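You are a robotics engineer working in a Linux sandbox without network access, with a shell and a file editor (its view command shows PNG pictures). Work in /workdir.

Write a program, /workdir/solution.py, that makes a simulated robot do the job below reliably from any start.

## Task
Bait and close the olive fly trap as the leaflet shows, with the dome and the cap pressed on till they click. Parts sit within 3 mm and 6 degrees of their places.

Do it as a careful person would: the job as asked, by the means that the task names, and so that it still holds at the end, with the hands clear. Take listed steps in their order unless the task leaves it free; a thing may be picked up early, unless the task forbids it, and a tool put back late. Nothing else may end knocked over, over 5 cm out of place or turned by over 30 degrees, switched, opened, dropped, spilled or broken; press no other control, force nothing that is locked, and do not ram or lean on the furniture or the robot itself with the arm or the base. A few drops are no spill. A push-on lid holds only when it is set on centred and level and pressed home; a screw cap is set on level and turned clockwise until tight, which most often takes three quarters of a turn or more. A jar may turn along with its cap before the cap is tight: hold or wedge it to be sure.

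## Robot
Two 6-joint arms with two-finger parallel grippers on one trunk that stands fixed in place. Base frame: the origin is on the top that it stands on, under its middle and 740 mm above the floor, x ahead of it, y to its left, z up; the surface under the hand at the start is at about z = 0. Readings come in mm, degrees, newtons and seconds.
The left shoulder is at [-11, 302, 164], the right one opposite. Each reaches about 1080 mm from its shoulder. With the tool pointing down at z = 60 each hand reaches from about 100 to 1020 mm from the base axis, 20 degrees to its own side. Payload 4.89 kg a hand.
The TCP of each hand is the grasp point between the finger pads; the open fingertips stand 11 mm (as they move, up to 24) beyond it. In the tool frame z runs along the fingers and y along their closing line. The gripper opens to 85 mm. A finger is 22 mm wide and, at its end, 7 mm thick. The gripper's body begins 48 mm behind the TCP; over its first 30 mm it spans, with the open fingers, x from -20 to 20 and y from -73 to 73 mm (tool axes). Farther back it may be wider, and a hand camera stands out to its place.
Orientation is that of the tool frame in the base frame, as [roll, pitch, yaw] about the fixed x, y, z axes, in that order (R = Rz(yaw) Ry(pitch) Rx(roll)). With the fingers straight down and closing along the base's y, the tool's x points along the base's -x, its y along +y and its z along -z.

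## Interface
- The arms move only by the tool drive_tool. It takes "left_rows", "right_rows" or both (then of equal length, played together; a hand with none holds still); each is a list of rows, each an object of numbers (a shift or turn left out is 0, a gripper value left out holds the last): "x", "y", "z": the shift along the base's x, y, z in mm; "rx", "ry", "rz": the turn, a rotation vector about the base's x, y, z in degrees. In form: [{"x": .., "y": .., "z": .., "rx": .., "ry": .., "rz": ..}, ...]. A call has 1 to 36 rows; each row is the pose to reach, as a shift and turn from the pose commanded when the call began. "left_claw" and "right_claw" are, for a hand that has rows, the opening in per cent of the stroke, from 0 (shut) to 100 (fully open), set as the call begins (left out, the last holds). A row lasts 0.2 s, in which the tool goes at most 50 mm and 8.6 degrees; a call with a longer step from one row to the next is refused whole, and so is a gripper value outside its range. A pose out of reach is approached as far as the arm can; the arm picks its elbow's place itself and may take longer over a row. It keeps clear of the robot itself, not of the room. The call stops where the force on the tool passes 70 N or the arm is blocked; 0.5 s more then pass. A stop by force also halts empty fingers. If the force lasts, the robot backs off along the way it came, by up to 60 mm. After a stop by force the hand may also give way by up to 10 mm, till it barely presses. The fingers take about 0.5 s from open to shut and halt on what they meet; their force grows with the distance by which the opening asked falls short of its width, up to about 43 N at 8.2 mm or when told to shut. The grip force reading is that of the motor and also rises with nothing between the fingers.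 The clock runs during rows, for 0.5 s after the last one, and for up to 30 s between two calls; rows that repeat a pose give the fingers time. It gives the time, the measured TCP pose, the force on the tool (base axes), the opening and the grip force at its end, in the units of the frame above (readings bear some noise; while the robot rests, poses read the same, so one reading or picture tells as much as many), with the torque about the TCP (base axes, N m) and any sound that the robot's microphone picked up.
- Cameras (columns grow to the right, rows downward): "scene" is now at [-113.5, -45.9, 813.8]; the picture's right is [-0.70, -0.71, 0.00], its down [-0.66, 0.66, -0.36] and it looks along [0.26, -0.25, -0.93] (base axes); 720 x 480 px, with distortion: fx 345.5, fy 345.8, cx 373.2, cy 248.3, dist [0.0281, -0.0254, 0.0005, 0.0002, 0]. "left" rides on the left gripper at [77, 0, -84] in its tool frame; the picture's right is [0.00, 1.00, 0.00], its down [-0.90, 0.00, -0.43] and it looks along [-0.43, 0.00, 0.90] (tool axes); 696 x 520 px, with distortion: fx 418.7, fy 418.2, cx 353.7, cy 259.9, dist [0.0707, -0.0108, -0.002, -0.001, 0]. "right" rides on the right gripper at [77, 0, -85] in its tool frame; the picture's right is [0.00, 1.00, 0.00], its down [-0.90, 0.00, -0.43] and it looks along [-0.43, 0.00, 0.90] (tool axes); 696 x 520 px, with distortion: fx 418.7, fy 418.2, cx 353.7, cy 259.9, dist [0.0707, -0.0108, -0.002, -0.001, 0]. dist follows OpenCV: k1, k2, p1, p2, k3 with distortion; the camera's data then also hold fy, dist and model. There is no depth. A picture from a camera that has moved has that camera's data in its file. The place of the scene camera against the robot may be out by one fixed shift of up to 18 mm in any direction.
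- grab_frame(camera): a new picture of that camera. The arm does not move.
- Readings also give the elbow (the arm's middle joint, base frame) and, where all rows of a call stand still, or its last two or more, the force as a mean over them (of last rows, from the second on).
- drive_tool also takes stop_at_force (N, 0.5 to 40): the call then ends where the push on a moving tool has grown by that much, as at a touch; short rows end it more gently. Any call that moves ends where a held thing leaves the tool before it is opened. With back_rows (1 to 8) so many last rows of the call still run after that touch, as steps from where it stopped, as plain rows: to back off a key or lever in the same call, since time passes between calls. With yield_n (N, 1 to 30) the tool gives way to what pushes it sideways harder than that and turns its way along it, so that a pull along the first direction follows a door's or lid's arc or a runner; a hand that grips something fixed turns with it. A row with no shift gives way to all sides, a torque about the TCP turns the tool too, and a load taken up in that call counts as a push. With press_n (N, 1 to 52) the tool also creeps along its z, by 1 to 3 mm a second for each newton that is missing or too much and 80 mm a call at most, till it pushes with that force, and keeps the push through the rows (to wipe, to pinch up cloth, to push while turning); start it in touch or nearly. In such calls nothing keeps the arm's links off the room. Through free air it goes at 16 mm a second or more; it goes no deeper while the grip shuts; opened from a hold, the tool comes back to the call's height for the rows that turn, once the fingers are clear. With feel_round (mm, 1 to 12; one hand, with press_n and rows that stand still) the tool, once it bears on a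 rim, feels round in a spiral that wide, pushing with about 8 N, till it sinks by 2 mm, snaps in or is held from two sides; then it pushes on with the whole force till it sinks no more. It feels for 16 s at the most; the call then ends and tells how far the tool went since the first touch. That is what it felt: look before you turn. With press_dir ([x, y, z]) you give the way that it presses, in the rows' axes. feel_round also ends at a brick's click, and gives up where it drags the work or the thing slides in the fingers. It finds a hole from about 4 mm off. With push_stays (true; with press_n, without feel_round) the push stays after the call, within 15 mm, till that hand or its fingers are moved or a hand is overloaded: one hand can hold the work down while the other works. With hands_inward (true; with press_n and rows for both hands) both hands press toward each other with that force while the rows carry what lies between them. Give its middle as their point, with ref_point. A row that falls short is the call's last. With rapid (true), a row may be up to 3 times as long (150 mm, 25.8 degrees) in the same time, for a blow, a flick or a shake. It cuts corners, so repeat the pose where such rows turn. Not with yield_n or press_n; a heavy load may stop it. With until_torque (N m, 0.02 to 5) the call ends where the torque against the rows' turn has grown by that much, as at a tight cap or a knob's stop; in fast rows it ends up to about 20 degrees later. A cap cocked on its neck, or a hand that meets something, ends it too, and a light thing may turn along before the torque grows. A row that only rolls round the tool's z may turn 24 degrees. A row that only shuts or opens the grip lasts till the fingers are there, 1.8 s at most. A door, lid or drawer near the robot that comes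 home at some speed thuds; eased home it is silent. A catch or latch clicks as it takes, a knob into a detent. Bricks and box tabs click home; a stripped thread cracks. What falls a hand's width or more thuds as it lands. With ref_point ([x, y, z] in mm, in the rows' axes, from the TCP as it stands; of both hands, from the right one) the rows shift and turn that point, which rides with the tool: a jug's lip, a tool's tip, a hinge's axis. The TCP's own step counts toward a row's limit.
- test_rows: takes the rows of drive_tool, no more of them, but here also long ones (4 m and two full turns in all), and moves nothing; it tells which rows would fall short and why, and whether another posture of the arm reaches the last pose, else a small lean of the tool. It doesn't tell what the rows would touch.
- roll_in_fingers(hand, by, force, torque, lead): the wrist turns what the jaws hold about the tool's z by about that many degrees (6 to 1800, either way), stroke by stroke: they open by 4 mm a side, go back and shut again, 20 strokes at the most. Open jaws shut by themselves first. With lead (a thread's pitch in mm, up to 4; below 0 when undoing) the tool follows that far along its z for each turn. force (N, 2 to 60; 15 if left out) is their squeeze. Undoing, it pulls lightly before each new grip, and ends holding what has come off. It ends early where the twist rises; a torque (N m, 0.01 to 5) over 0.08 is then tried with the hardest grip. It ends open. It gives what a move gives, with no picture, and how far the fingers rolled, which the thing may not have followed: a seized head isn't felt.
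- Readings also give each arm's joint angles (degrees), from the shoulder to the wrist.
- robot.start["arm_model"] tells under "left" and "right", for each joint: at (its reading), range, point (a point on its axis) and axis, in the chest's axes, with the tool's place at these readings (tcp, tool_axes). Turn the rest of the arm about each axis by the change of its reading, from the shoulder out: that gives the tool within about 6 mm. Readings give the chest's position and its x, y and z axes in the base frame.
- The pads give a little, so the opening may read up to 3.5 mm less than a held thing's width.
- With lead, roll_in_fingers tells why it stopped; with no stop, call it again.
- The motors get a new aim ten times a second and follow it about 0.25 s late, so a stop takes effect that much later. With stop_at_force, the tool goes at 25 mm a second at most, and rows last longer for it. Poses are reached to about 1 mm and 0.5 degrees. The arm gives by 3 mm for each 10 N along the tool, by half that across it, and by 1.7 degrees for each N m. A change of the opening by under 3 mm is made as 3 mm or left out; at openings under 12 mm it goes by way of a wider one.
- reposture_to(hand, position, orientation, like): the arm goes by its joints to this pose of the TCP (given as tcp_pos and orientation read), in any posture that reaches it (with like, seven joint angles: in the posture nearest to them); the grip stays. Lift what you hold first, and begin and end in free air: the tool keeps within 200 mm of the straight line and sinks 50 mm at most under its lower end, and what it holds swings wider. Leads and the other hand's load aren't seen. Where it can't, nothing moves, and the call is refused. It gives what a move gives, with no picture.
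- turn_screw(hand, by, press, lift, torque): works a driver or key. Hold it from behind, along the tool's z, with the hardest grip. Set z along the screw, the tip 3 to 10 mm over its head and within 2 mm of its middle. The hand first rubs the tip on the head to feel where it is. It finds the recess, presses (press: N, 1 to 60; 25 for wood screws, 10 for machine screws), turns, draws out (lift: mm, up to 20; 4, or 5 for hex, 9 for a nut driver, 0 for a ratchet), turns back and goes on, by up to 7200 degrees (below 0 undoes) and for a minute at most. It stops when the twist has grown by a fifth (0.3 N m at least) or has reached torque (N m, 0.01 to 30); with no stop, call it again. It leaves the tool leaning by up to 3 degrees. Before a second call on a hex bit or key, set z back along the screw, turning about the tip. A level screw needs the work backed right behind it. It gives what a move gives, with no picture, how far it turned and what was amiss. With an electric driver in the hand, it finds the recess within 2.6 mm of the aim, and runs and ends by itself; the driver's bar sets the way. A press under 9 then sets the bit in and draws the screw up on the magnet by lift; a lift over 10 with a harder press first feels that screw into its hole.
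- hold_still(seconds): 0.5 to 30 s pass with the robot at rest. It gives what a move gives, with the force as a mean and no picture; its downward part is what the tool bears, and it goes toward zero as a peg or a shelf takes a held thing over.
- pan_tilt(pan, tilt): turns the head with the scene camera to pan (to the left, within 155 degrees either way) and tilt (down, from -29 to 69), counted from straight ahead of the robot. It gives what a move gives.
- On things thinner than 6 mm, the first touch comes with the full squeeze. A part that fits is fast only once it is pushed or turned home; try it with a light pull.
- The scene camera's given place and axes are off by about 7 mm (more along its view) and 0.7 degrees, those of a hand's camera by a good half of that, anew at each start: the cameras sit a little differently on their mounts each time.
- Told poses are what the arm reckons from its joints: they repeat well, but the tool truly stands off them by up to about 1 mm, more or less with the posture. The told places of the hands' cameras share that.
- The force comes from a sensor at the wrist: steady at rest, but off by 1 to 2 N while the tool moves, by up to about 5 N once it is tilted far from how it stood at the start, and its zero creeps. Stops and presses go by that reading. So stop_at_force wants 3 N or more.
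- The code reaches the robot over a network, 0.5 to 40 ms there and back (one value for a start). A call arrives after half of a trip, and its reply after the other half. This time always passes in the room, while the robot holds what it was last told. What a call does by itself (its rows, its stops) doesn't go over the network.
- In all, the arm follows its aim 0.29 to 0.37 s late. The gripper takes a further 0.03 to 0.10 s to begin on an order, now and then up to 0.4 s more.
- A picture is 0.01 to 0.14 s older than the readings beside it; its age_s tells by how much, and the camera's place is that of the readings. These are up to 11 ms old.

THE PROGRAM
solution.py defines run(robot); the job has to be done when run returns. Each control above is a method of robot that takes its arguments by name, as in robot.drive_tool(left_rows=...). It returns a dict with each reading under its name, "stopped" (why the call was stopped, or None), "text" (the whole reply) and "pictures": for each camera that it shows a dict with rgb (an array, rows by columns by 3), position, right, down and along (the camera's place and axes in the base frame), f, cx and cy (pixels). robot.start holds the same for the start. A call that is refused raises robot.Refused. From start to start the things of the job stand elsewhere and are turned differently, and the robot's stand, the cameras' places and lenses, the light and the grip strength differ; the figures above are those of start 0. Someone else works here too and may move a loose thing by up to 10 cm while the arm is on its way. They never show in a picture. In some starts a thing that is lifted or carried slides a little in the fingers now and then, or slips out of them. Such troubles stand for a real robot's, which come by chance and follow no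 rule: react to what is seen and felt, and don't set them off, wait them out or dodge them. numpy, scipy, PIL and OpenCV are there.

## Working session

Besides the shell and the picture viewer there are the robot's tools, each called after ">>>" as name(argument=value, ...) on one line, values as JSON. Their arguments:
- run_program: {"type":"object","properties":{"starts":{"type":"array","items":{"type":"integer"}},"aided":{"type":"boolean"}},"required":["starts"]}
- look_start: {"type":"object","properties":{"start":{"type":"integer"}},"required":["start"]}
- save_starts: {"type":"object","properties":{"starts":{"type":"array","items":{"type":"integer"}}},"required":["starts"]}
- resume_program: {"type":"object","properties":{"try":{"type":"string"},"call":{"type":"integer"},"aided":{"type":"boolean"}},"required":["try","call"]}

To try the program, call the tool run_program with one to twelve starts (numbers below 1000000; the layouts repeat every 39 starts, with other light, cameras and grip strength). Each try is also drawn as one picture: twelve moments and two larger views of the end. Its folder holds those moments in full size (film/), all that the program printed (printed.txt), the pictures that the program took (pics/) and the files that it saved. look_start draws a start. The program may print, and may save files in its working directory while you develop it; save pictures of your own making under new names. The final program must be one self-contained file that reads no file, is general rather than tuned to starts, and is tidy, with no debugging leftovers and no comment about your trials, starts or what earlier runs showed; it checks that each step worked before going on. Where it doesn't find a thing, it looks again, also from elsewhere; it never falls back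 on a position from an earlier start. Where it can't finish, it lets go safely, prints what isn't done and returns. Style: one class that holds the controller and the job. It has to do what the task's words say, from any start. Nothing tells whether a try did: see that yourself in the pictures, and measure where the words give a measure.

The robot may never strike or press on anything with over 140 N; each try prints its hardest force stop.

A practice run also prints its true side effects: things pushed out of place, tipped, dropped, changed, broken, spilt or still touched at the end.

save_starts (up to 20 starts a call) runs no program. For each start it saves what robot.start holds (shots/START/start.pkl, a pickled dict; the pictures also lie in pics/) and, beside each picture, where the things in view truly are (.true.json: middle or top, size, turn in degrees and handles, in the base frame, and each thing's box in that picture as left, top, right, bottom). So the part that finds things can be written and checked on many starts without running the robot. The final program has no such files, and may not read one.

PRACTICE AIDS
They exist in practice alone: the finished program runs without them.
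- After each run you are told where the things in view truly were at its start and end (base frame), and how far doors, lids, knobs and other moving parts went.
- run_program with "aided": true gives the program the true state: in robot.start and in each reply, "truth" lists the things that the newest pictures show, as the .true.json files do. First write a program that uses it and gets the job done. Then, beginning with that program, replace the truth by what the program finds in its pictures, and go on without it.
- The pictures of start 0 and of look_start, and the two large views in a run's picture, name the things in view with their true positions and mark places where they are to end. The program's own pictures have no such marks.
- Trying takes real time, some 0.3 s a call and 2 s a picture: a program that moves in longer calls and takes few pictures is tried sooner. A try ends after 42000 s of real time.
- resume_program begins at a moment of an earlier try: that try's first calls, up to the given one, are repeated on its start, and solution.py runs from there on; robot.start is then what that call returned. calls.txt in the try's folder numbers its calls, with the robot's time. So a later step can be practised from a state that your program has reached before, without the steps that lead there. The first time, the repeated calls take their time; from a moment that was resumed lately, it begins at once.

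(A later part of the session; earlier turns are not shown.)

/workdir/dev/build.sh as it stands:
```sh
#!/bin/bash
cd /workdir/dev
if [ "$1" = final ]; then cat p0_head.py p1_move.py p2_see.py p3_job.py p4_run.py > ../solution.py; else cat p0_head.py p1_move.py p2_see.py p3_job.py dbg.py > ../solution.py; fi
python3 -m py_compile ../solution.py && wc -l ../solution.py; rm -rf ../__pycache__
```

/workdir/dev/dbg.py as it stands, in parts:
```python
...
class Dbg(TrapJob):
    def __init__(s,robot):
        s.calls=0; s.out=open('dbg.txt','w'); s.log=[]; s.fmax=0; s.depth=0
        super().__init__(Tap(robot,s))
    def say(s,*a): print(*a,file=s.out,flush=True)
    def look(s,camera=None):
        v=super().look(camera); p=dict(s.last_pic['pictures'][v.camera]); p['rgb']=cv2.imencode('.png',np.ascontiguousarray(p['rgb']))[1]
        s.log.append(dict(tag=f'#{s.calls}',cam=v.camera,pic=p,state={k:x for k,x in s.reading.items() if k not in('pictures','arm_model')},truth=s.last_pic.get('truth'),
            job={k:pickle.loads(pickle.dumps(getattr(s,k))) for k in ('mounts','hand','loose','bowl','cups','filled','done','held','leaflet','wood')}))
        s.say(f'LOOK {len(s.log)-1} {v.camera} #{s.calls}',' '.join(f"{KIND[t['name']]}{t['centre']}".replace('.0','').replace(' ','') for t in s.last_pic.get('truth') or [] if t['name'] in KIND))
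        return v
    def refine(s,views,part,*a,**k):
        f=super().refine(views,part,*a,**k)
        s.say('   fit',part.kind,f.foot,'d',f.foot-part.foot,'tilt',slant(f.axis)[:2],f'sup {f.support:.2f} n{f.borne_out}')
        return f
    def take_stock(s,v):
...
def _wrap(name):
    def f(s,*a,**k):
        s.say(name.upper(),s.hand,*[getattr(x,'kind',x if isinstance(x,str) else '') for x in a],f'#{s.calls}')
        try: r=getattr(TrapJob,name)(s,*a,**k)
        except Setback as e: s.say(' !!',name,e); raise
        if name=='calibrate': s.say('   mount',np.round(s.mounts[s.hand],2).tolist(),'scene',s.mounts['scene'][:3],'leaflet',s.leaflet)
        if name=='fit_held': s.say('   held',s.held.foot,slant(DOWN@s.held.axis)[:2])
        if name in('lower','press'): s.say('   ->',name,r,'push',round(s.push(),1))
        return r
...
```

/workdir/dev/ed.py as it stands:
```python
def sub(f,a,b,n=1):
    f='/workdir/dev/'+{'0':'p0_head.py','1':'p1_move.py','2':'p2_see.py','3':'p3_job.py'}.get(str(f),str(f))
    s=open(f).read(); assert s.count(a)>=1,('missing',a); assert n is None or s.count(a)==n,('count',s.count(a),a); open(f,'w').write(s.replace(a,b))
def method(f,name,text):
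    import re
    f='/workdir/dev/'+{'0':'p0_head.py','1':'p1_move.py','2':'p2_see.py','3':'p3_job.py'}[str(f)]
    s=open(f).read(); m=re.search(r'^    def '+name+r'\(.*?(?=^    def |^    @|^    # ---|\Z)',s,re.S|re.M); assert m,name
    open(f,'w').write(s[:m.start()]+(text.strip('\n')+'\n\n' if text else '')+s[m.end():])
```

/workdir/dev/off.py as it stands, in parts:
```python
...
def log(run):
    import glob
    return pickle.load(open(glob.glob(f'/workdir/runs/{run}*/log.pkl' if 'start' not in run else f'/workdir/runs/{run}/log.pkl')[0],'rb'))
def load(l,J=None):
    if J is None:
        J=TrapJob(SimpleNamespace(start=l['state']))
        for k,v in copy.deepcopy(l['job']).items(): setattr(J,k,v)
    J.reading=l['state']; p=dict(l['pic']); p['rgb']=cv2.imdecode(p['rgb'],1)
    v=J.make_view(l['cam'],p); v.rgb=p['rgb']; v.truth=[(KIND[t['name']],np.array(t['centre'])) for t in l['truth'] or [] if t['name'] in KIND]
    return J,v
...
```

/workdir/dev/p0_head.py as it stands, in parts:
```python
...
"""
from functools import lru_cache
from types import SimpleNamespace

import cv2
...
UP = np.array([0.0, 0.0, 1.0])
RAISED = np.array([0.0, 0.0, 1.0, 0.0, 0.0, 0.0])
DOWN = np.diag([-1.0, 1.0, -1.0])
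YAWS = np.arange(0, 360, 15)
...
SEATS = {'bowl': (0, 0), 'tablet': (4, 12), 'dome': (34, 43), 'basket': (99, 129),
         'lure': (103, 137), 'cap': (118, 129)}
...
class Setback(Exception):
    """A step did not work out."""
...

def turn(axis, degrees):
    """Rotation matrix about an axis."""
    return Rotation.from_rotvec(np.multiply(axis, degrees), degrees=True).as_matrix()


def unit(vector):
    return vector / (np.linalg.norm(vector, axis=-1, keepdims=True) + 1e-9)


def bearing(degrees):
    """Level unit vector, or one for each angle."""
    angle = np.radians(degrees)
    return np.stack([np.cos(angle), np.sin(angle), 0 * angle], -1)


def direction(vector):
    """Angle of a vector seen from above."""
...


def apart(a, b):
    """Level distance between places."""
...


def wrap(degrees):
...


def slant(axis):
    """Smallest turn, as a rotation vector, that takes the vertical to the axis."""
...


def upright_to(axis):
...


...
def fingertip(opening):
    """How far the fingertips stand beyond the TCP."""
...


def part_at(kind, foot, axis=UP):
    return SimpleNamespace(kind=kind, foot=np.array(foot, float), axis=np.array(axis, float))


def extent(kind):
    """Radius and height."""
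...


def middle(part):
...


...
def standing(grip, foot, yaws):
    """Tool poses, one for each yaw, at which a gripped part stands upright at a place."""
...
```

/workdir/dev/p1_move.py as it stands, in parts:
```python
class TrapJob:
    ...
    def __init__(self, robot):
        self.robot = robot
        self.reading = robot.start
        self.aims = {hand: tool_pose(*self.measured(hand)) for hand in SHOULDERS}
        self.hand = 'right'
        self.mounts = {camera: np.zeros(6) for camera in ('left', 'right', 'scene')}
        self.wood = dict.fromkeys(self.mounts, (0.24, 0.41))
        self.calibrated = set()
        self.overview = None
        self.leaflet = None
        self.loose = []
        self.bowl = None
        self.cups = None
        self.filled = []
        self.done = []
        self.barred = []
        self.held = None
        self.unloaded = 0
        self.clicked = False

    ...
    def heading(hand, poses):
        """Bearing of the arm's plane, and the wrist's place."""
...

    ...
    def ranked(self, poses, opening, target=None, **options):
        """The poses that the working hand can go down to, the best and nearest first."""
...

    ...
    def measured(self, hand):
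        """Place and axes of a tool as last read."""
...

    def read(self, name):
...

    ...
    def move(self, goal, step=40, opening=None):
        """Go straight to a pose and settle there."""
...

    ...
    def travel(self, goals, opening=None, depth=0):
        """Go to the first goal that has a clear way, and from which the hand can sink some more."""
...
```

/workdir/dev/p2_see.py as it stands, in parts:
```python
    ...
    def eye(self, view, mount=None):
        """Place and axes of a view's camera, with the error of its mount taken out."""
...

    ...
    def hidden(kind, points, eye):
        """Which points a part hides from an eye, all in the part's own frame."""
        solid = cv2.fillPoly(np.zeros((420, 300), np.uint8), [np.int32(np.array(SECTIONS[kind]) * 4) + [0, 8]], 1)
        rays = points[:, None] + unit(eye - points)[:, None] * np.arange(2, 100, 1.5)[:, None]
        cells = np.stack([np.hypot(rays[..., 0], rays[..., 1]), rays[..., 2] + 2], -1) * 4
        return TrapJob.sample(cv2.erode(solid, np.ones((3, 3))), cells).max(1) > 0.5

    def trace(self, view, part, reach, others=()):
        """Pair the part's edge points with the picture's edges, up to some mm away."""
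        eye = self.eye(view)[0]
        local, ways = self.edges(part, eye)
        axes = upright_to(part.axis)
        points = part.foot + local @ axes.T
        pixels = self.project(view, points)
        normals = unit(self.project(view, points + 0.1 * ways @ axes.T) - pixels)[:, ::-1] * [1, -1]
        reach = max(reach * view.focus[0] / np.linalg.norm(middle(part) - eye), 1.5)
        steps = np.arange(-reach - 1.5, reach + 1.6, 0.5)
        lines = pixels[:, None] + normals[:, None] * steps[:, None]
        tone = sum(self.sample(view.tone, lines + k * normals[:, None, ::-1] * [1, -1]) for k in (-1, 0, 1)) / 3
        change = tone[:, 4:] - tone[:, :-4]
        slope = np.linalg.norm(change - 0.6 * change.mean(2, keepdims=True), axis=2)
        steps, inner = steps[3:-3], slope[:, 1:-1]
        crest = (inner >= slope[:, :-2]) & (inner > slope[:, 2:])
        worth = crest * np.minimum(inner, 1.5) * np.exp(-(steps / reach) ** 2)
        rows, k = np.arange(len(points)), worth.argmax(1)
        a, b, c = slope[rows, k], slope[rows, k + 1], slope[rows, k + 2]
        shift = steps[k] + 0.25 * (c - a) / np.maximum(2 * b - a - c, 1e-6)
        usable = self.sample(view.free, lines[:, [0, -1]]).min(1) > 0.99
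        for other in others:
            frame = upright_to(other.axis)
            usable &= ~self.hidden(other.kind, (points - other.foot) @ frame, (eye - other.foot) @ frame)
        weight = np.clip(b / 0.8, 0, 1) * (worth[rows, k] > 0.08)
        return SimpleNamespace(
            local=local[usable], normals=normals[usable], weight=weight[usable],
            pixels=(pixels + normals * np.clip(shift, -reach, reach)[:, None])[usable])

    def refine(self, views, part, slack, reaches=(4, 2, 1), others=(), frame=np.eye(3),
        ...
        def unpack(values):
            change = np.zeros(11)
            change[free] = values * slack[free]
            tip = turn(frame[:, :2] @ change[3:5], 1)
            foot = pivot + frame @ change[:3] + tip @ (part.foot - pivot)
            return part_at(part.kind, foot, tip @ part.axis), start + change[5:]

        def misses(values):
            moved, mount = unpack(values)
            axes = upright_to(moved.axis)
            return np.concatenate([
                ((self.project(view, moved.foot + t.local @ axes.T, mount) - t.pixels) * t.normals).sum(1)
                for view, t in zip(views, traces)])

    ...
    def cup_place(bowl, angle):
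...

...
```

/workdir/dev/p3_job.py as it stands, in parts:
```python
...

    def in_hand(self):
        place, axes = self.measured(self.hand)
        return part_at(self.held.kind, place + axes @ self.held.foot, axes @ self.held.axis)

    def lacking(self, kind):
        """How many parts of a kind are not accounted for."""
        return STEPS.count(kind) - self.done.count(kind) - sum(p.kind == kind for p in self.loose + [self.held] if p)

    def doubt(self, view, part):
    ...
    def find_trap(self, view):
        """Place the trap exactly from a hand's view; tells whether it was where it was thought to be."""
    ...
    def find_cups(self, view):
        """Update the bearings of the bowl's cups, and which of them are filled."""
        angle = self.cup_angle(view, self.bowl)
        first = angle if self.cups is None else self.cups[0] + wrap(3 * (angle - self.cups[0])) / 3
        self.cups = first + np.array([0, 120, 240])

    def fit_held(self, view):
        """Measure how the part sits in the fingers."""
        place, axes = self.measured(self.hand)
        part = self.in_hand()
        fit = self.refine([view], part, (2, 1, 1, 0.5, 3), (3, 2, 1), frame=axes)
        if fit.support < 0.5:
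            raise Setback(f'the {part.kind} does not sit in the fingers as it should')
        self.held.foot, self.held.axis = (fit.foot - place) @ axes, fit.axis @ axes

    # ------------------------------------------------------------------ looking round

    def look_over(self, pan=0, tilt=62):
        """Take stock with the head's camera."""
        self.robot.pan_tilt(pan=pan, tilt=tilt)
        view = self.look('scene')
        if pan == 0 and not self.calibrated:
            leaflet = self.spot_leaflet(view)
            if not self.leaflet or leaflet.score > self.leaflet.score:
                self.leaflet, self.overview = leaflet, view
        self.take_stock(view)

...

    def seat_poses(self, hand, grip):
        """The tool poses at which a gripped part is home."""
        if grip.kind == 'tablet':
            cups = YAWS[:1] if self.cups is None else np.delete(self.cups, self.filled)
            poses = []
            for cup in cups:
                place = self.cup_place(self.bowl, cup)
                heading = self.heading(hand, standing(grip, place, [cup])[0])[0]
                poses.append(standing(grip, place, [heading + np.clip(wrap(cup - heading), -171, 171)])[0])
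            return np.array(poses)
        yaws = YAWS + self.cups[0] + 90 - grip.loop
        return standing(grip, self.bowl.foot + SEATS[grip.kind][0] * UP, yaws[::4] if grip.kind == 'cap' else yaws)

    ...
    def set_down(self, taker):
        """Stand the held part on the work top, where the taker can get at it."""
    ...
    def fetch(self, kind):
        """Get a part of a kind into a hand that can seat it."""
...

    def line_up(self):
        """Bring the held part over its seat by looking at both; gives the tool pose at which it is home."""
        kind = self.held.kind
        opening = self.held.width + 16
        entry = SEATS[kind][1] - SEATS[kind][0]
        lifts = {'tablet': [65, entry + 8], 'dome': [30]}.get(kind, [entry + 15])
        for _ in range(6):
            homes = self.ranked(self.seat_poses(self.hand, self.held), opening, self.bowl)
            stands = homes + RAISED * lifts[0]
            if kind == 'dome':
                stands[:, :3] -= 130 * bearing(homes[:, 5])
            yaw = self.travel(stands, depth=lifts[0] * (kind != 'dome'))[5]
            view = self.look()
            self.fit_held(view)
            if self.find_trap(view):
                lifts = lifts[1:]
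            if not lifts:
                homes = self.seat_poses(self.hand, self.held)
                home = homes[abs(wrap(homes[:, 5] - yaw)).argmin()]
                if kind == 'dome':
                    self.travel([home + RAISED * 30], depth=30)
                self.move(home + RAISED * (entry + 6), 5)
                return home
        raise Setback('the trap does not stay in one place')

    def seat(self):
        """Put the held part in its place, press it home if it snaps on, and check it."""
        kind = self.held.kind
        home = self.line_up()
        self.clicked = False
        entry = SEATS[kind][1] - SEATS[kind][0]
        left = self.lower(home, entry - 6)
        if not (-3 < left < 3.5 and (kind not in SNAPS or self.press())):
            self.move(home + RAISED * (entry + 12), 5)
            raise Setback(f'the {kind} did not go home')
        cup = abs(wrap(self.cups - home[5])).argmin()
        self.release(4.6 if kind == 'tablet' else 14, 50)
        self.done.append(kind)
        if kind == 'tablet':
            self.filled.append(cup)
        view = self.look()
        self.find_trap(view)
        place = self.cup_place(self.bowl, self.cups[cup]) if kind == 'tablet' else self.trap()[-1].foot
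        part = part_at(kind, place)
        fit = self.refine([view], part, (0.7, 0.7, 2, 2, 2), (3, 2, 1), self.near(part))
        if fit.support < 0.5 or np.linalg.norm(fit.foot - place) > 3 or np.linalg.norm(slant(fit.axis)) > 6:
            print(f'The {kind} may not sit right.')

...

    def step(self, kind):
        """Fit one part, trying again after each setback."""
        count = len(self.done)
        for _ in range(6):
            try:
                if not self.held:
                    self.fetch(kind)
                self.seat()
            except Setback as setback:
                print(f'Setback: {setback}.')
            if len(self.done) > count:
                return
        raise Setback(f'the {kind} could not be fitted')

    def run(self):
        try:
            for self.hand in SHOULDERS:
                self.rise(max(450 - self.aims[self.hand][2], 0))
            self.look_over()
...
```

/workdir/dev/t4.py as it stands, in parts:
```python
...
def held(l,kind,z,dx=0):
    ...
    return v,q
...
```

View /workdir/dev/sheet.jpg

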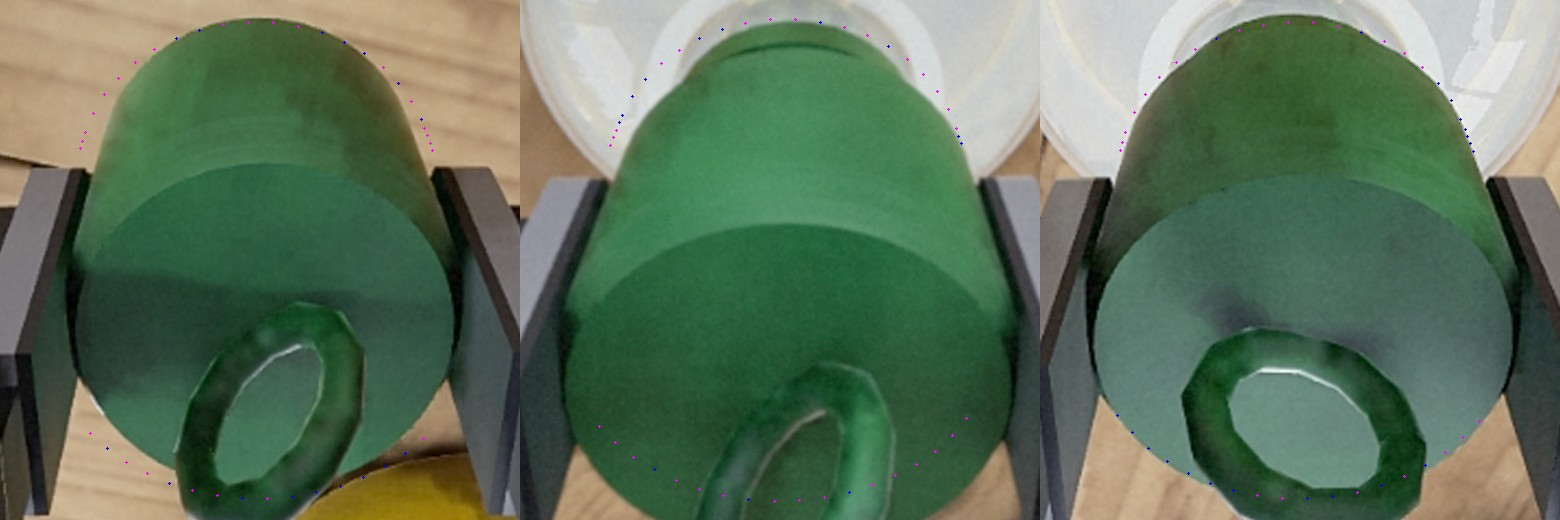

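```bash
cd /workdir/dev && cat > e1.py <<'E'
from ed import *
sub(0,'''def part_at(kind, foot, axis=UP):
    return SimpleNamespace(kind=kind, foot=np.array(foot, float), axis=np.array(axis, float))
''','''def part_at(kind, foot, axis=UP, squeeze=np.eye(3)):
    return SimpleNamespace(kind=kind, foot=np.array(foot, float), axis=np.array(axis, float), squeeze=squeeze)
''')
sub(2,'''        axes = upright_to(part.axis)
        points = part.foot + local @ axes.T
''','''        axes = part.squeeze @ upright_to(part.axis)
        points = part.foot + local @ axes.T
''')
sub(2,"return part_at(part.kind, foot, tip @ part.axis), start","return part_at(part.kind, foot, tip @ part.axis, part.squeeze), start")
sub(2,"            axes = upright_to(moved.axis)\n","            axes = part.squeeze @ upright_to(moved.axis)\n")
sub(2,'''        rays = points[:, None] + unit(eye - points)[:, None] * np.arange(2, 100, 1.5)[:, None]
''','''        ways = unit(eye - points)
        first = np.maximum(((extent(kind)[1] / 2 * UP - points) * ways).sum(1) - 75, 2)
        rays = points[:, None] + ways[:, None] * (first[:, None] + np.arange(0, 150, 1.5))[..., None]
''')
E
python3 e1.py; cat > t8.py <<'E'
from off import *
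import time
for r,i in (('018_start1',28),('018_start1',29),('018_start4',44),('018_start0',40),('018_start5',44)):
    J,v=load(log(r)[i]); place,axes=J.measured(J.hand); o=J.read('opening')
    print(r,o,[t for t in v.truth if t[0]=='cap'])
    for w in (47,48,49,50,51,52,52.6):
        p=J.in_hand(); y=axes[:,1]; p.squeeze=np.eye(3)-(1-w/52.6)*np.outer(y,y)
        if 'start4' in r: p.foot+=6*UP
        t=time.time();f=J.refine([v],p,(2,1,1,.5,3),(3,2,1),frame=axes); print('  ',w,f.foot,slant(f.axis)[:2],round(f.support,2),round(time.time()-t,2))
E
python3 t8.py
```

```text
018_start1 47.2 [('cap', array([310., -90.,  88.]))]
   47 [310.63 -90.17  59.34] [-0.37  0.08] 0.84 0.04
   48 [310.28 -90.78  58.86] [-2.13  1.1 ] 0.89 0.04
   49 [310.06 -91.14  58.54] [-3.1   1.68] 0.6 0.04
   50 [310.   -91.32  58.34] [-3.31  1.82] 0.43 0.04
   51 [310.5  -90.6   59.56] [-0.95  0.4 ] 0.47 0.04
   52 [310.55 -90.62  59.57] [-0.7   0.26] 0.4 0.04
   52.6 [310.45 -90.54  59.56] [-0.56  0.19] 0.36 0.04
018_start1 47.2 [('cap', array([ 272., -280.,  172.]))]
   47 [ 272.31 -279.04  143.33] [0.45 0.27] 0.89 0.04
   48 [ 272.91 -279.4   142.83] [-0.53 -1.34] 0.89 0.04
   49 [ 273.29 -279.67  142.46] [-1.28 -2.44] 0.72 0.04
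   50 [ 273.55 -279.87  142.18] [-1.7  -3.08] 0.58 0.04
   51 [ 273.74 -279.95  141.96] [-1.92 -3.45] 0.51 0.05
   52 [ 272.51 -280.28  142.57] [-0.51 -1.19] 0.46 0.05
   52.6 [ 272.46 -280.41  142.64] [-0.44 -1.09] 0.38 0.05
018_start4 50.7 [('cap', array([ 266., -156.,  179.]))]
   47 [ 262.97 -155.21  151.69] [0.52 0.83] 0.35 0.05
   48 [ 263.79 -154.96  151.31] [0.84 3.2 ] 0.52 0.04
   49 [ 264.21 -154.87  150.99] [0.74 2.47] 0.64 0.04
   50 [ 264.78 -154.86  150.54] [0.58 1.24] 0.76 0.04
   51 [ 265.57 -154.88  149.96] [ 0.37 -0.06] 0.72 0.04
   52 [ 266.33 -154.91  149.4 ] [ 0.24 -1.17] 0.73 0.04
   52.6 [ 266.59 -154.91  149.2 ] [ 0.13 -1.94] 0.64 0.04
018_start0 51.2 [('cap', array([334., -50., 173.]))]
   47 [335.42 -50.78 144.18] [-0.35 -0.81] 0.44 0.04
   48 [335.48 -50.75 144.44] [-0.37 -0.82] 0.35 0.04
   49 [335.8  -51.33 146.11] [-1.03 -2.09] 0.45 0.04
   50 [335.33 -51.24 145.79] [-0.94 -1.86] 0.57 0.04
   51 [334.62 -50.94 145.13] [-0.52 -1.01] 0.71 0.04
   52 [333.79 -50.55 144.32] [-0.11 -0.16] 0.77 0.04
   52.6 [333.36 -50.35 143.97] [0.24 0.55] 0.81 0.04
018_start5 52.8 [('cap', array([223., 200., 173.]))]
   47 [222.58 200.3  145.24] [0.18 1.53] 0.45 0.05
   48 [222.24 200.12 145.32] [0.33 2.77] 0.39 0.04
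   49 [221.95 199.98 145.34] [0.47 3.97] 0.48 0.04
   50 [222.2  199.96 144.99] [0.45 3.74] 0.68 0.04
   51 [222.81 199.84 144.48] [0.25 2.28] 0.92 0.04
   52 [223.56 199.71 143.88] [0.01 0.51] 0.87 0.04
   52.6 [224.04 199.64 143.56] [-0.17 -0.71] 0.87 0.04
```

```bash
cd /workdir/dev && cat > e2.py <<'E'
from ed import *
method(3,'in_hand','''
    def in_hand(self):
        """The held part in the base frame. The cap is thin, and narrows between the fingers."""
        place, axes = self.measured(self.hand)
        give = max(1 - self.read('opening') / self.held.width, 0) * (self.held.kind == 'cap')
        return part_at(self.held.kind, place + axes @ self.held.foot, axes @ self.held.axis,
                       np.eye(3) - give * np.outer(axes[:, 1], axes[:, 1]))
''')
method(3,'fit_held','''
    def fit_held(self, view):
        """Measure how the part sits in the fingers, where it may have slid; tells whether that worked."""
        place, axes = self.measured(self.hand)
        part = self.in_hand()
        pad = place + axes[:, 2] * (fingertip(self.held.width) - 5)

        def fit_from(across, along, tipped):
            tip = turn(axes[:, 1], tipped)
            start = part_at(part.kind, pad + tip @ (part.foot - pad) + axes @ [across, 0, along], tip @ part.axis, part.squeeze)
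            return self.refine([view], start, (2, 1, 1, 0.5, 3), (3, 2, 1), frame=axes)

        fit = fit_from(0, 0, 0)
        if fit.support < 0.7:
            slides = sorted(product((-5, 0, 5), (-8, -4, 0, 4, 8), (-10, 0, 10)), key=np.linalg.norm)
            fit = max((fit_from(*slide) for slide in slides), key=lambda f: f.support - 0.01 * np.linalg.norm(f.foot - part.foot))
        if fit.support > 0.5:
            self.held.foot, self.held.axis = (fit.foot - place) @ axes, fit.axis @ axes
        return fit.support > 0.5
''')
sub(0,'from functools import lru_cache\n','from functools import lru_cache\nfrom itertools import product\n')
method(3,'seat_poses','''
    def seats(self, kind):
        """The places that a part of a kind may go to."""
        if kind == 'tablet':
            return [self.cup_place(self.bowl, cup) for cup in np.delete(self.cups, self.filled)]
        return [self.bowl.foot + SEATS[kind][0] * UP]

    def seat_poses(self, hand, grip):
        """The tool poses at which a gripped part is home."""
        places = self.seats(grip.kind)
        if grip.kind != 'tablet':
            yaws = YAWS + self.cups[0] + 90 - grip.loop
            return standing(grip, places[0], yaws[::4] if grip.kind == 'cap' else yaws)
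        cups = direction(places - self.bowl.foot)
        headings = self.heading(hand, standing(grip, places, cups))[0]
        return standing(grip, places, headings + np.clip(wrap(cups - headings), -171, 171))
''')
sub(1,"        self.cups = None\n","        self.cups = np.array([0.0, 120.0, 240.0])\n")
sub(3,"        first = angle if self.cups is None else self.cups[0] + wrap(3 * (angle - self.cups[0])) / 3\n        self.cups = first + np.array([0, 120, 240])\n",
      "        self.cups = self.cups + wrap(3 * (angle - self.cups[0])) / 3\n")
method(3,'line_up','''
    def line_up(self):
        """Bring the held part over its seat by looking at both; gives the tool pose at which it is home."""
        kind = self.held.kind
        opening = self.held.width + 16
        entry = SEATS[kind][1] - SEATS[kind][0]
        lifts = {'tablet': [65, entry + 8], 'dome': [30]}.get(kind, [entry + 15])
        for _ in range(6):
            stands = self.ranked(self.seat_poses(self.hand, self.held), opening, self.bowl) + RAISED * lifts[0]
            if kind == 'dome':
                stands[:, :3] -= 130 * bearing(stands[:, 5])
            yaw = self.travel(stands, depth=lifts[0] * (kind != 'dome'))[5]
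            view = self.look()
            if not self.fit_held(view):
                raise BadGrip(f'the {kind} does not sit in the fingers as it should')
            stayed = self.find_trap(view)
            place = min(self.seats(kind), key=lambda seat: apart(seat, self.in_hand().foot))
            if stayed and (kind == 'dome' or apart(place, self.in_hand().foot) < 12):
                lifts = lifts[1:]
            if not lifts:
                home = standing(self.held, place, [yaw])[0]
                if kind == 'dome':
                    self.travel([home + RAISED * 30], depth=30)
                self.move(home + RAISED * (entry + 6), 5)
                return home
        raise Setback('the trap does not stay in one place')
''')
sub(0,'''def turn(axis''','''class BadGrip(Setback):
    """The held part has to be set down and taken afresh."""


def turn(axis''')
method(3,'step','''
    def step(self, kind):
        """Fit one part, trying again after each setback."""
        count, regrip = len(self.done), False
        for _ in range(8):
            try:
                if self.held and (regrip or self.held.kind != kind or self.held.lean):
                    self.set_down(self.hand)
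                if not self.held:
                    self.fetch(kind)
                self.seat()
            except Setback as setback:
                print(f'Setback: {setback}.')
                regrip = isinstance(setback, (BadGrip, NoWay))
            if len(self.done) > count:
                return
        raise Setback(f'the {kind} could not be fitted')
''')
sub('dbg.py',"""    def refine(s,views,part,*a,**k):
        f=super().refine(views,part,*a,**k)
""","""    def refine(s,views,part,*a,**k):
        f=super().refine(views,part,*a,**k)
        if s.quiet: return f
""")
sub('dbg.py',"s.depth=0","s.quiet=False")
sub('dbg.py',"""        try: r=getattr(TrapJob,name)(s,*a,**k)
        except Setback as e: s.say(' !!',name,e); raise
""","""        s.quiet=name=='fit_held'
        try: r=getattr(TrapJob,name)(s,*a,**k)
        except Setback as e: s.say(' !!',name,e); raise
        s.quiet=False
""")
sub('dbg.py',"s.say('   held',s.held.foot,slant(DOWN@s.held.axis)[:2])","s.say('   held',r,s.held.kind,s.held.foot,slant(DOWN@s.held.axis)[:2],'mid',middle(s.in_hand()))")
E
python3 e2.py && ./build.sh && cat > t8.py <<'E'
from off import *
import time
for r,i in (('018_start1',28),('018_start1',29),('018_start4',44),('018_start0',40),('018_start5',44)):
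    J,v=load(log(r)[i]); J.held.squeeze=np.eye(3); t=time.time()
    print(r,J.fit_held(v),J.in_hand().foot,slant(J.in_hand().axis),[t for t in v.truth if t[0]=='cap'],time.time()-t)
E
python3 t8.py
```

```text
1235 ../solution.py
018_start1 True [310.36 -90.64  58.98] [-1.77  0.9   0.  ] [('cap', array([310., -90.,  88.]))] 0.0367124080657959
018_start1 True [ 272.79 -279.31  142.92] [-0.28 -0.93  0.  ] [('cap', array([ 272., -280.,  172.]))] 0.03695368766784668
018_start4 True [ 266.16 -155.01  149.39] [0.56 1.37 0.  ] [('cap', array([ 266., -156.,  179.]))] 1.7857887744903564
018_start0 True [333.96 -50.62 144.44] [-0.21 -0.33  0.  ] [('cap', array([334., -50., 173.]))] 0.039807796478271484
018_start5 True [224.04 199.64 143.56] [-0.17 -0.71  0.  ] [('cap', array([223., 200., 173.]))] 0.034792423248291016
```

```bash
cd /workdir/dev && python3 - <<'E'
from ed import *
sub(3,"raise Setback(f'the {kind} did not go home')","raise BadGrip(f'the {kind} did not go home')")
E
./build.sh
```

```text
1235 ../solution.py
```

>>> run_program(starts=[1,2,4,7,8,9,10,11,12,13,14,15], aided=true)

```text
start 1: the program ran to its end; ended at 330 s after 286 calls; force stops 0; side effects: none; picture: runs/019_start1/film.png
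truly, at the start (base frame, mm): fly trap bowl middle [272.0, -279.0, 22.0], turned -80.0 degrees; bait tablet middle [341.0, -85.0, 11.0], turned 168.0 degrees; bait tablet middle [118.0, -126.0, 11.0], turned 131.0 degrees; bait tablet middle [141.0, -169.0, 11.0], turned 11.0 degrees; lure basket middle [186.0, -43.0, 19.0], turned 110.0 degrees; scent lure middle [363.0, -194.0, 22.0], turned 5.0 degrees; clear trap dome middle [500.0, -229.0, 48.0], turned -73.0 degrees; hanger cap middle [435.0, -409.0, 29.0], turned -172.0 degrees; leaflet middle [542.0, 41.0, 133.0], turned -46.0 degrees; taped carton of refills middle [806.0, -269.0, 55.0], turned -50.0 degrees
truly, at the end (base frame, mm): fly trap bowl middle [272.0, -280.0, 22.0], turned -79.0 degrees; bait tablet middle [286.0, -238.0, 15.0], turned 134.0 degrees; bait tablet middle [301.0, -314.0, 15.0], turned -23.0 degrees; bait tablet middle [228.0, -289.0, 15.0], turned -143.0 degrees; clear trap dome middle [272.0, -280.0, 82.0], turned -62.0 degrees; hanger cap middle [272.0, -280.0, 147.0], turned -137.0 degrees
The trap is baited and closed.
calls 286 pics 45 real 326 fmax 19

start 2: the program ran to its end; ended at 303 s after 269 calls; force stops 0; side effects: none; picture: runs/019_start2/film.png
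truly, at the start (base frame, mm): fly trap bowl middle [436.0, -254.0, 22.0], turned -85.0 degrees; bait tablet middle [399.0, -79.0, 11.0], turned 108.0 degrees; bait tablet middle [304.0, 68.0, 11.0], turned 32.0 degrees; bait tablet middle [439.0, -130.0, 11.0], turned -176.0 degrees; lure basket middle [254.0, -67.0, 19.0], turned 109.0 degrees; scent lure middle [348.0, -41.0, 22.0], turned 30.0 degrees; clear trap dome middle [249.0, -240.0, 48.0], turned 118.0 degrees; hanger cap middle [296.0, -455.0, 29.0], turned 116.0 degrees; leaflet middle [645.0, -202.0, 133.0], turned -90.0 degrees; taped carton of refills middle [630.0, -610.0, 55.0], turned -95.0 degrees; coil of garden wire middle [630.0, 200.0, 10.0], turned -90.0 degrees
truly, at the end (base frame, mm): fly trap bowl middle [438.0, -254.0, 22.0], turned -85.0 degrees; bait tablet middle [464.0, -291.0, 15.0], turned 52.0 degrees; bait tablet middle [394.0, -258.0, 15.0], turned -106.0 degrees; bait tablet middle [457.0, -214.0, 15.0], turned -171.0 degrees; lure basket middle [438.0, -254.0, 118.0], turned 97.0 degrees; scent lure middle [439.0, -254.0, 125.0], turned 18.0 degrees; clear trap dome middle [438.0, -254.0, 82.0], turned 110.0 degrees; hanger cap middle [438.0, -254.0, 147.0], turned 100.0 degrees; leaflet middle [673.0, -200.0, 133.0], turned -86.0 degrees
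The trap is baited and closed.
calls 269 pics 41 real 319 fmax 37

start 4: the program ran to its end; ended at 298 s after 266 calls; force stops 0; side effects: none; picture: runs/019_start4/film.png
truly, at the start (base frame, mm): fly trap bowl middle [242.0, -217.0, 22.0], turned -54.0 degrees; bait tablet middle [102.0, -177.0, 11.0], turned -143.0 degrees; bait tablet middle [5.0, -121.0, 11.0], turned -37.0 degrees; bait tablet middle [260.0, 60.0, 11.0], turned 95.0 degrees; lure basket middle [248.0, -12.0, 19.0], turned -153.0 degrees; scent lure middle [383.0, -324.0, 22.0], turned 16.0 degrees; clear trap dome middle [419.0, -130.0, 48.0], turned -3.0 degrees; hanger cap middle [440.0, -444.0, 29.0], turned -165.0 degrees; leaflet middle [536.0, 42.0, 133.0], turned -45.0 degrees
truly, at the end (base frame, mm): fly trap bowl middle [243.0, -217.0, 22.0], turned -54.0 degrees; bait tablet middle [206.0, -242.0, 15.0], turned 87.0 degrees; bait tablet middle [283.0, -234.0, 15.0], turned -151.0 degrees; bait tablet middle [239.0, -173.0, 15.0], turned 86.0 degrees; lure basket middle [243.0, -216.0, 118.0], turned 152.0 degrees; scent lure middle [243.0, -216.0, 125.0], turned 5.0 degrees; clear trap dome middle [243.0, -217.0, 82.0], turned -17.0 degrees; hanger cap middle [243.0, -217.0, 147.0], turned -57.0 degrees; leaflet middle [536.0, 42.0, 133.0], turned -45.0 degrees
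The trap is baited and closed.
calls 266 pics 42 real 302 fmax 31

start 7: the program ran to its end; ended at 97 s after 83 calls; force stops 0; side effects: none; picture: runs/019_start7/film.png
truly, at the start (base frame, mm): fly trap bowl middle [454.0, -215.0, 22.0], turned 78.0 degrees; bait tablet middle [301.0, -124.0, 11.0], turned -174.0 degrees; bait tablet middle [337.0, 158.0, 11.0], turned 15.0 degrees; bait tablet middle [203.0, -213.0, 11.0], turned 169.0 degrees; lure basket middle [269.0, -40.0, 19.0], turned -178.0 degrees; scent lure middle [246.0, -161.0, 22.0], turned 94.0 degrees; clear trap dome middle [219.0, -369.0, 48.0], turned 45.0 degrees; hanger cap middle [446.0, -402.0, 29.0], turned 90.0 degrees; leaflet middle [657.0, -115.0, 133.0], turned -87.0 degrees; taped carton of refills middle [630.0, -510.0, 55.0], turned -95.0 degrees; coil of garden wire middle [630.0, 300.0, 10.0], turned -90.0 degrees
truly, at the end (base frame, mm): fly trap bowl middle [454.0, -215.0, 22.0], turned 77.0 degrees; bait tablet middle [441.0, -173.0, 15.0], turned -66.0 degrees; bait tablet middle [497.0, -224.0, 15.0], turned -58.0 degrees; bait tablet middle [203.0, -213.0, 11.0], turned 169.0 degrees; lure basket middle [269.0, -40.0, 19.0], turned -178.0 degrees; scent lure middle [246.0, -161.0, 22.0], turned 94.0 degrees; clear trap dome middle [219.0, -369.0, 48.0], turned 45.0 degrees; hanger cap middle [446.0, -402.0, 29.0], turned 90.0 degrees
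Setback: there is no clear way for the arm.
Setback: there is no clear way for the arm.
Setback: there is no clear way for the arm.
Setback: there is no clear way for the arm.
Setback: there is no clear way for the arm.
Setback: there is no clear way for the arm.
Setback: there is no clear way for the arm.
Setback: there is no clear way for the arm.
Stopped: the tablet could not be fitted. Not done: tablet, dome, basket, lure, cap.
calls 83 pics 17 real 101 fmax 5

start 8: the program ran to its end; ended at 314 s after 263 calls; force stops 0; side effects: none; picture: runs/019_start8/film.png
truly, at the start (base frame, mm): fly trap bowl middle [274.0, -166.0, 22.0], turned -111.0 degrees; bait tablet middle [323.0, -37.0, 11.0], turned -143.0 degrees; bait tablet middle [125.0, -116.0, 11.0], turned 89.0 degrees; bait tablet middle [115.0, 81.0, 11.0], turned -24.0 degrees; scent lure middle [-20.0, -188.0, 22.0], turned -158.0 degrees; clear trap dome middle [477.0, -261.0, 48.0], turned 40.0 degrees; hanger cap middle [374.0, -425.0, 29.0], turned -82.0 degrees; leaflet middle [496.0, 68.0, 133.0], turned -44.0 degrees
truly, at the end (base frame, mm): fly trap bowl middle [275.0, -165.0, 22.0], turned -111.0 degrees; bait tablet middle [308.0, -138.0, 15.0], turned 154.0 degrees; bait tablet middle [233.0, -149.0, 15.0], turned -156.0 degrees; bait tablet middle [281.0, -208.0, 15.0], turned 106.0 degrees; lure basket middle [275.0, -166.0, 118.0], turned -88.0 degrees; clear trap dome middle [275.0, -165.0, 82.0], turned 50.0 degrees; hanger cap middle [275.0, -165.0, 147.0], turned -49.0 degrees; leaflet middle [496.0, 68.0, 133.0], turned -44.0 degrees
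The trap is baited and closed.
calls 263 pics 42 real 306 fmax 30

start 9: the program ran to its end; ended at 297 s after 262 calls; force stops 0; side effects: none; picture: runs/019_start9/film.png
truly, at the start (base frame, mm): fly trap bowl middle [267.0, -223.0, 22.0], turned -42.0 degrees; bait tablet middle [273.0, 11.0, 11.0], turned -111.0 degrees; bait tablet middle [270.0, -76.0, 11.0], turned 63.0 degrees; lure basket middle [17.0, -98.0, 19.0], turned 32.0 degrees; scent lure middle [143.0, -50.0, 22.0], turned -175.0 degrees; clear trap dome middle [375.0, -362.0, 48.0], turned -106.0 degrees; hanger cap middle [496.0, -503.0, 29.0], turned 109.0 degrees; leaflet middle [524.0, 13.0, 133.0], turned -35.0 degrees
truly, at the end (base frame, mm): fly trap bowl middle [268.0, -222.0, 22.0], turned -42.0 degrees; bait tablet middle [239.0, -255.0, 15.0], turned -132.0 degrees; bait tablet middle [312.0, -231.0, 15.0], turned 132.0 degrees; bait tablet middle [255.0, -180.0, 15.0], turned 50.0 degrees; lure basket middle [269.0, -222.0, 118.0], turned 36.0 degrees; scent lure middle [269.0, -221.0, 125.0], turned 175.0 degrees; clear trap dome middle [268.0, -222.0, 82.0], turned -103.0 degrees; hanger cap middle [268.0, -222.0, 147.0], turned 78.0 degrees; leaflet middle [524.0, 13.0, 133.0], turned -35.0 degrees
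The trap is baited and closed.
calls 262 pics 42 real 290 fmax 27

start 10: the program ran to its end; ended at 334 s after 277 calls; force stops 0; side effects: none; picture: runs/019_start10/film.png
truly, at the start (base frame, mm): fly trap bowl middle [229.0, -12.0, 22.0], turned 56.0 degrees; bait tablet middle [329.0, -251.0, 11.0], turned 163.0 degrees; bait tablet middle [190.0, -129.0, 11.0], turned 122.0 degrees; bait tablet middle [116.0, -223.0, 11.0], turned 121.0 degrees; lure basket middle [3.0, -129.0, 19.0], turned 40.0 degrees; scent lure middle [335.0, -194.0, 22.0], turned -10.0 degrees; clear trap dome middle [542.0, -496.0, 48.0], turned 23.0 degrees; hanger cap middle [596.0, -333.0, 29.0], turned -178.0 degrees; leaflet middle [553.0, 31.0, 133.0], turned -45.0 degrees
truly, at the end (base frame, mm): fly trap bowl middle [204.0, 34.0, 22.0], turned 56.0 degrees; bait tablet middle [208.0, 78.0, 15.0], turned 145.0 degrees; bait tablet middle [241.0, 9.0, 15.0], turned 103.0 degrees; bait tablet middle [165.0, 15.0, 15.0], turned -19.0 degrees; clear trap dome middle [204.0, 34.0, 82.0], turned 169.0 degrees; hanger cap middle [204.0, 34.0, 147.0], turned 175.0 degrees; coil of garden wire middle [233.0, 304.0, 10.0], turned -45.0 degrees; leaflet middle [553.0, 31.0, 133.0], turned -45.0 degrees
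Setback: the views of the trap do not agree.
The trap is baited and closed.
calls 277 pics 46 real 331 fmax 29

start 11: the program ran to its end; ended at 217 s after 169 calls; force stops 0; side effects: none; picture: runs/019_start11/film.png
truly, at the start (base frame, mm): fly trap bowl middle [270.0, -166.0, 22.0], turned -35.0 degrees; bait tablet middle [194.0, -91.0, 11.0], turned -137.0 degrees; bait tablet middle [138.0, -295.0, 11.0], turned -109.0 degrees; bait tablet middle [174.0, -32.0, 11.0], turned 13.0 degrees; lure basket middle [100.0, -174.0, 19.0], turned -127.0 degrees; scent lure middle [451.0, -291.0, 22.0], turned -8.0 degrees; clear trap dome middle [328.0, -385.0, 48.0], turned 148.0 degrees; hanger cap middle [609.0, -292.0, 29.0], turned -135.0 degrees; leaflet middle [516.0, 39.0, 133.0], turned -40.0 degrees; taped carton of refills middle [806.0, -269.0, 55.0], turned -50.0 degrees
truly, at the end (base frame, mm): fly trap bowl middle [271.0, -166.0, 22.0], turned -35.0 degrees; bait tablet middle [252.0, -126.0, 15.0], turned -141.0 degrees; bait tablet middle [182.0, -255.0, 10.0], turned -55.0 degrees; bait tablet middle [314.0, -170.0, 15.0], turned -106.0 degrees; lure basket middle [100.0, -174.0, 19.0], turned -127.0 degrees; scent lure middle [451.0, -291.0, 22.0], turned -8.0 degrees; clear trap dome middle [328.0, -385.0, 48.0], turned 148.0 degrees; hanger cap middle [609.0, -292.0, 29.0], turned -135.0 degrees; leaflet middle [516.0, 39.0, 133.0], turned -40.0 degrees
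Setback: the tablet slipped out of the fingers.
Setback: the tablet does not look as it should.
Setback: the tablet does not look as it should.
Setback: the tablet does not look as it should.
Setback: the tablet does not look as it should.
Setback: the tablet does not look as it should.
Setback: the tablet does not look as it should.
Setback: the tablet does not look as it should.
Stopped: the tablet could not be fitted. Not done: tablet, dome, basket, lure, cap.
calls 169 pics 45 real 198 fmax 10

start 12: the program ran to its end; ended at 15 s after 11 calls; force stops 0; side effects: none; picture: runs/019_start12/film.png
truly, at the start (base frame, mm): fly trap bowl middle [384.0, 281.0, 22.0], turned -129.0 degrees; bait tablet middle [146.0, 138.0, 11.0], turned 102.0 degrees; bait tablet middle [295.0, 400.0, 11.0], turned -89.0 degrees; bait tablet middle [258.0, 310.0, 11.0], turned -10.0 degrees; lure basket middle [117.0, 226.0, 19.0], turned -114.0 degrees; scent lure middle [201.0, 122.0, 22.0], turned 10.0 degrees; clear trap dome middle [169.0, -43.0, 48.0], turned 149.0 degrees; hanger cap middle [311.0, -169.0, 29.0], turned -154.0 degrees; coil of garden wire middle [630.0, 600.0, 10.0], turned -90.0 degrees; leaflet middle [659.0, 218.0, 133.0], turned -91.0 degrees
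truly, at the end (base frame, mm): fly trap bowl middle [384.0, 281.0, 22.0], turned -129.0 degrees; bait tablet middle [146.0, 138.0, 11.0], turned 102.0 degrees; bait tablet middle [295.0, 400.0, 11.0], turned -89.0 degrees; bait tablet middle [258.0, 310.0, 11.0], turned -10.0 degrees; lure basket middle [117.0, 226.0, 19.0], turned -114.0 degrees; scent lure middle [201.0, 122.0, 22.0], turned 10.0 degrees; clear trap dome middle [169.0, -43.0, 48.0], turned 149.0 degrees; hanger cap middle [311.0, -169.0, 29.0], turned -154.0 degrees
Setback: there is no clear way for the arm.
Setback: there is no clear way for the arm.
Setback: there is no clear way for the arm.
Setback: there is no clear way for the arm.
Setback: there is no clear way for the arm.
Setback: there is no clear way for the arm.
Setback: there is no clear way for the arm.
Setback: there is no clear way for the arm.
Stopped: the tablet could not be fitted. Not done: tablet, tablet, tablet, dome, basket, lure, cap.
calls 11 pics 3 real 25 fmax 1

start 13: the program ran to its end; ended at 281 s after 227 calls; force stops 0; side effects: none; picture: runs/019_start13/film.png
truly, at the start (base frame, mm): fly trap bowl middle [298.0, -383.0, 22.0], turned 26.0 degrees; bait tablet middle [361.0, -33.0, 11.0], turned -11.0 degrees; bait tablet middle [254.0, -175.0, 11.0], turned 129.0 degrees; bait tablet middle [-3.0, -259.0, 11.0], turned 178.0 degrees; lure basket middle [263.0, 28.0, 19.0], turned -145.0 degrees; scent lure middle [219.0, -137.0, 22.0], turned -4.0 degrees; clear trap dome middle [447.0, -278.0, 48.0], turned -137.0 degrees; hanger cap middle [433.0, -456.0, 29.0], turned -151.0 degrees; leaflet middle [539.0, -18.0, 133.0], turned -45.0 degrees
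truly, at the end (base frame, mm): fly trap bowl middle [296.0, -386.0, 22.0], turned 25.0 degrees; bait tablet middle [322.0, -350.0, 15.0], turned 45.0 degrees; bait tablet middle [315.0, -426.0, 15.0], turned -41.0 degrees; bait tablet middle [252.0, -382.0, 15.0], turned 99.0 degrees; scent lure middle [219.0, -137.0, 22.0], turned -4.0 degrees; clear trap dome middle [381.0, -323.0, 46.0], turned 104.0 degrees; hanger cap middle [341.0, -121.0, 29.0], turned -120.0 degrees; leaflet middle [539.0, -18.0, 133.0], turned -45.0 degrees; taped carton of refills middle [806.0, -269.0, 55.0], turned -50.0 degrees
Setback: there is no clear way for the arm.
Setback: the arm was stopped: None.
Setback: the arm was stopped: None.
Setback: the arm was stopped: None.
Setback: the arm was stopped: None.
Setback: the dome slipped out of the fingers.
Setback: the dome does not look as it should.
Setback: the dome does not look as it should.
Setback: the dome does not look as it should.
Stopped: the dome could not be fitted. Not done: dome, basket, lure, cap.
calls 227 pics 43 real 259 fmax 54

start 14: the program ran to its end; ended at 324 s after 271 calls; force stops 0; side effects: none; picture: runs/019_start14/film.png
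truly, at the start (base frame, mm): fly trap bowl middle [423.0, -184.0, 22.0], turned 144.0 degrees; bait tablet middle [334.0, -44.0, 11.0], turned -97.0 degrees; bait tablet middle [25.0, -137.0, 11.0], turned -103.0 degrees; bait tablet middle [148.0, -230.0, 11.0], turned 96.0 degrees; lure basket middle [243.0, -300.0, 19.0], turned -35.0 degrees; scent lure middle [119.0, -186.0, 22.0], turned -55.0 degrees; clear trap dome middle [339.0, -419.0, 48.0], turned -166.0 degrees; hanger cap middle [248.0, -199.0, 29.0], turned -134.0 degrees; leaflet middle [519.0, 21.0, 133.0], turned -44.0 degrees
truly, at the end (base frame, mm): fly trap bowl middle [423.0, -183.0, 22.0], turned 144.0 degrees; bait tablet middle [448.0, -147.0, 15.0], turned -149.0 degrees; bait tablet middle [441.0, -223.0, 15.0], turned 146.0 degrees; bait tablet middle [379.0, -178.0, 15.0], turned -45.0 degrees; clear trap dome middle [423.0, -183.0, 82.0], turned -126.0 degrees; hanger cap middle [423.0, -183.0, 147.0], turned -95.0 degrees; leaflet middle [543.0, 48.0, 133.0], turned -39.0 degrees
The trap is baited and closed.
calls 271 pics 43 real 315 fmax 24

start 15: the program ran to its end; ended at 323 s after 271 calls; force stops 0; side effects: none; picture: runs/019_start15/film.png
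truly, at the start (base frame, mm): fly trap bowl middle [489.0, -221.0, 22.0], turned 117.0 degrees; bait tablet middle [376.0, -92.0, 11.0], turned -83.0 degrees; bait tablet middle [149.0, -118.0, 11.0], turned 95.0 degrees; bait tablet middle [50.0, -196.0, 11.0], turned -47.0 degrees; lure basket middle [78.0, -94.0, 19.0], turned 99.0 degrees; scent lure middle [229.0, -12.0, 22.0], turned -129.0 degrees; clear trap dome middle [263.0, -274.0, 48.0], turned 127.0 degrees; hanger cap middle [569.0, -391.0, 29.0], turned 135.0 degrees; leaflet middle [514.0, 62.0, 133.0], turned -44.0 degrees
truly, at the end (base frame, mm): fly trap bowl middle [490.0, -221.0, 22.0], turned 117.0 degrees; bait tablet middle [529.0, -200.0, 15.0], turned -155.0 degrees; bait tablet middle [452.0, -198.0, 15.0], turned -134.0 degrees; bait tablet middle [487.0, -265.0, 15.0], turned -174.0 degrees; clear trap dome middle [490.0, -221.0, 82.0], turned 141.0 degrees; hanger cap middle [490.0, -221.0, 147.0], turned 115.0 degrees; leaflet middle [514.0, 62.0, 133.0], turned -44.0 degrees; taped carton of refills middle [806.0, -269.0, 55.0], turned -50.0 degrees
The trap is baited and closed.
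calls 271 pics 43 real 317 fmax 30
```

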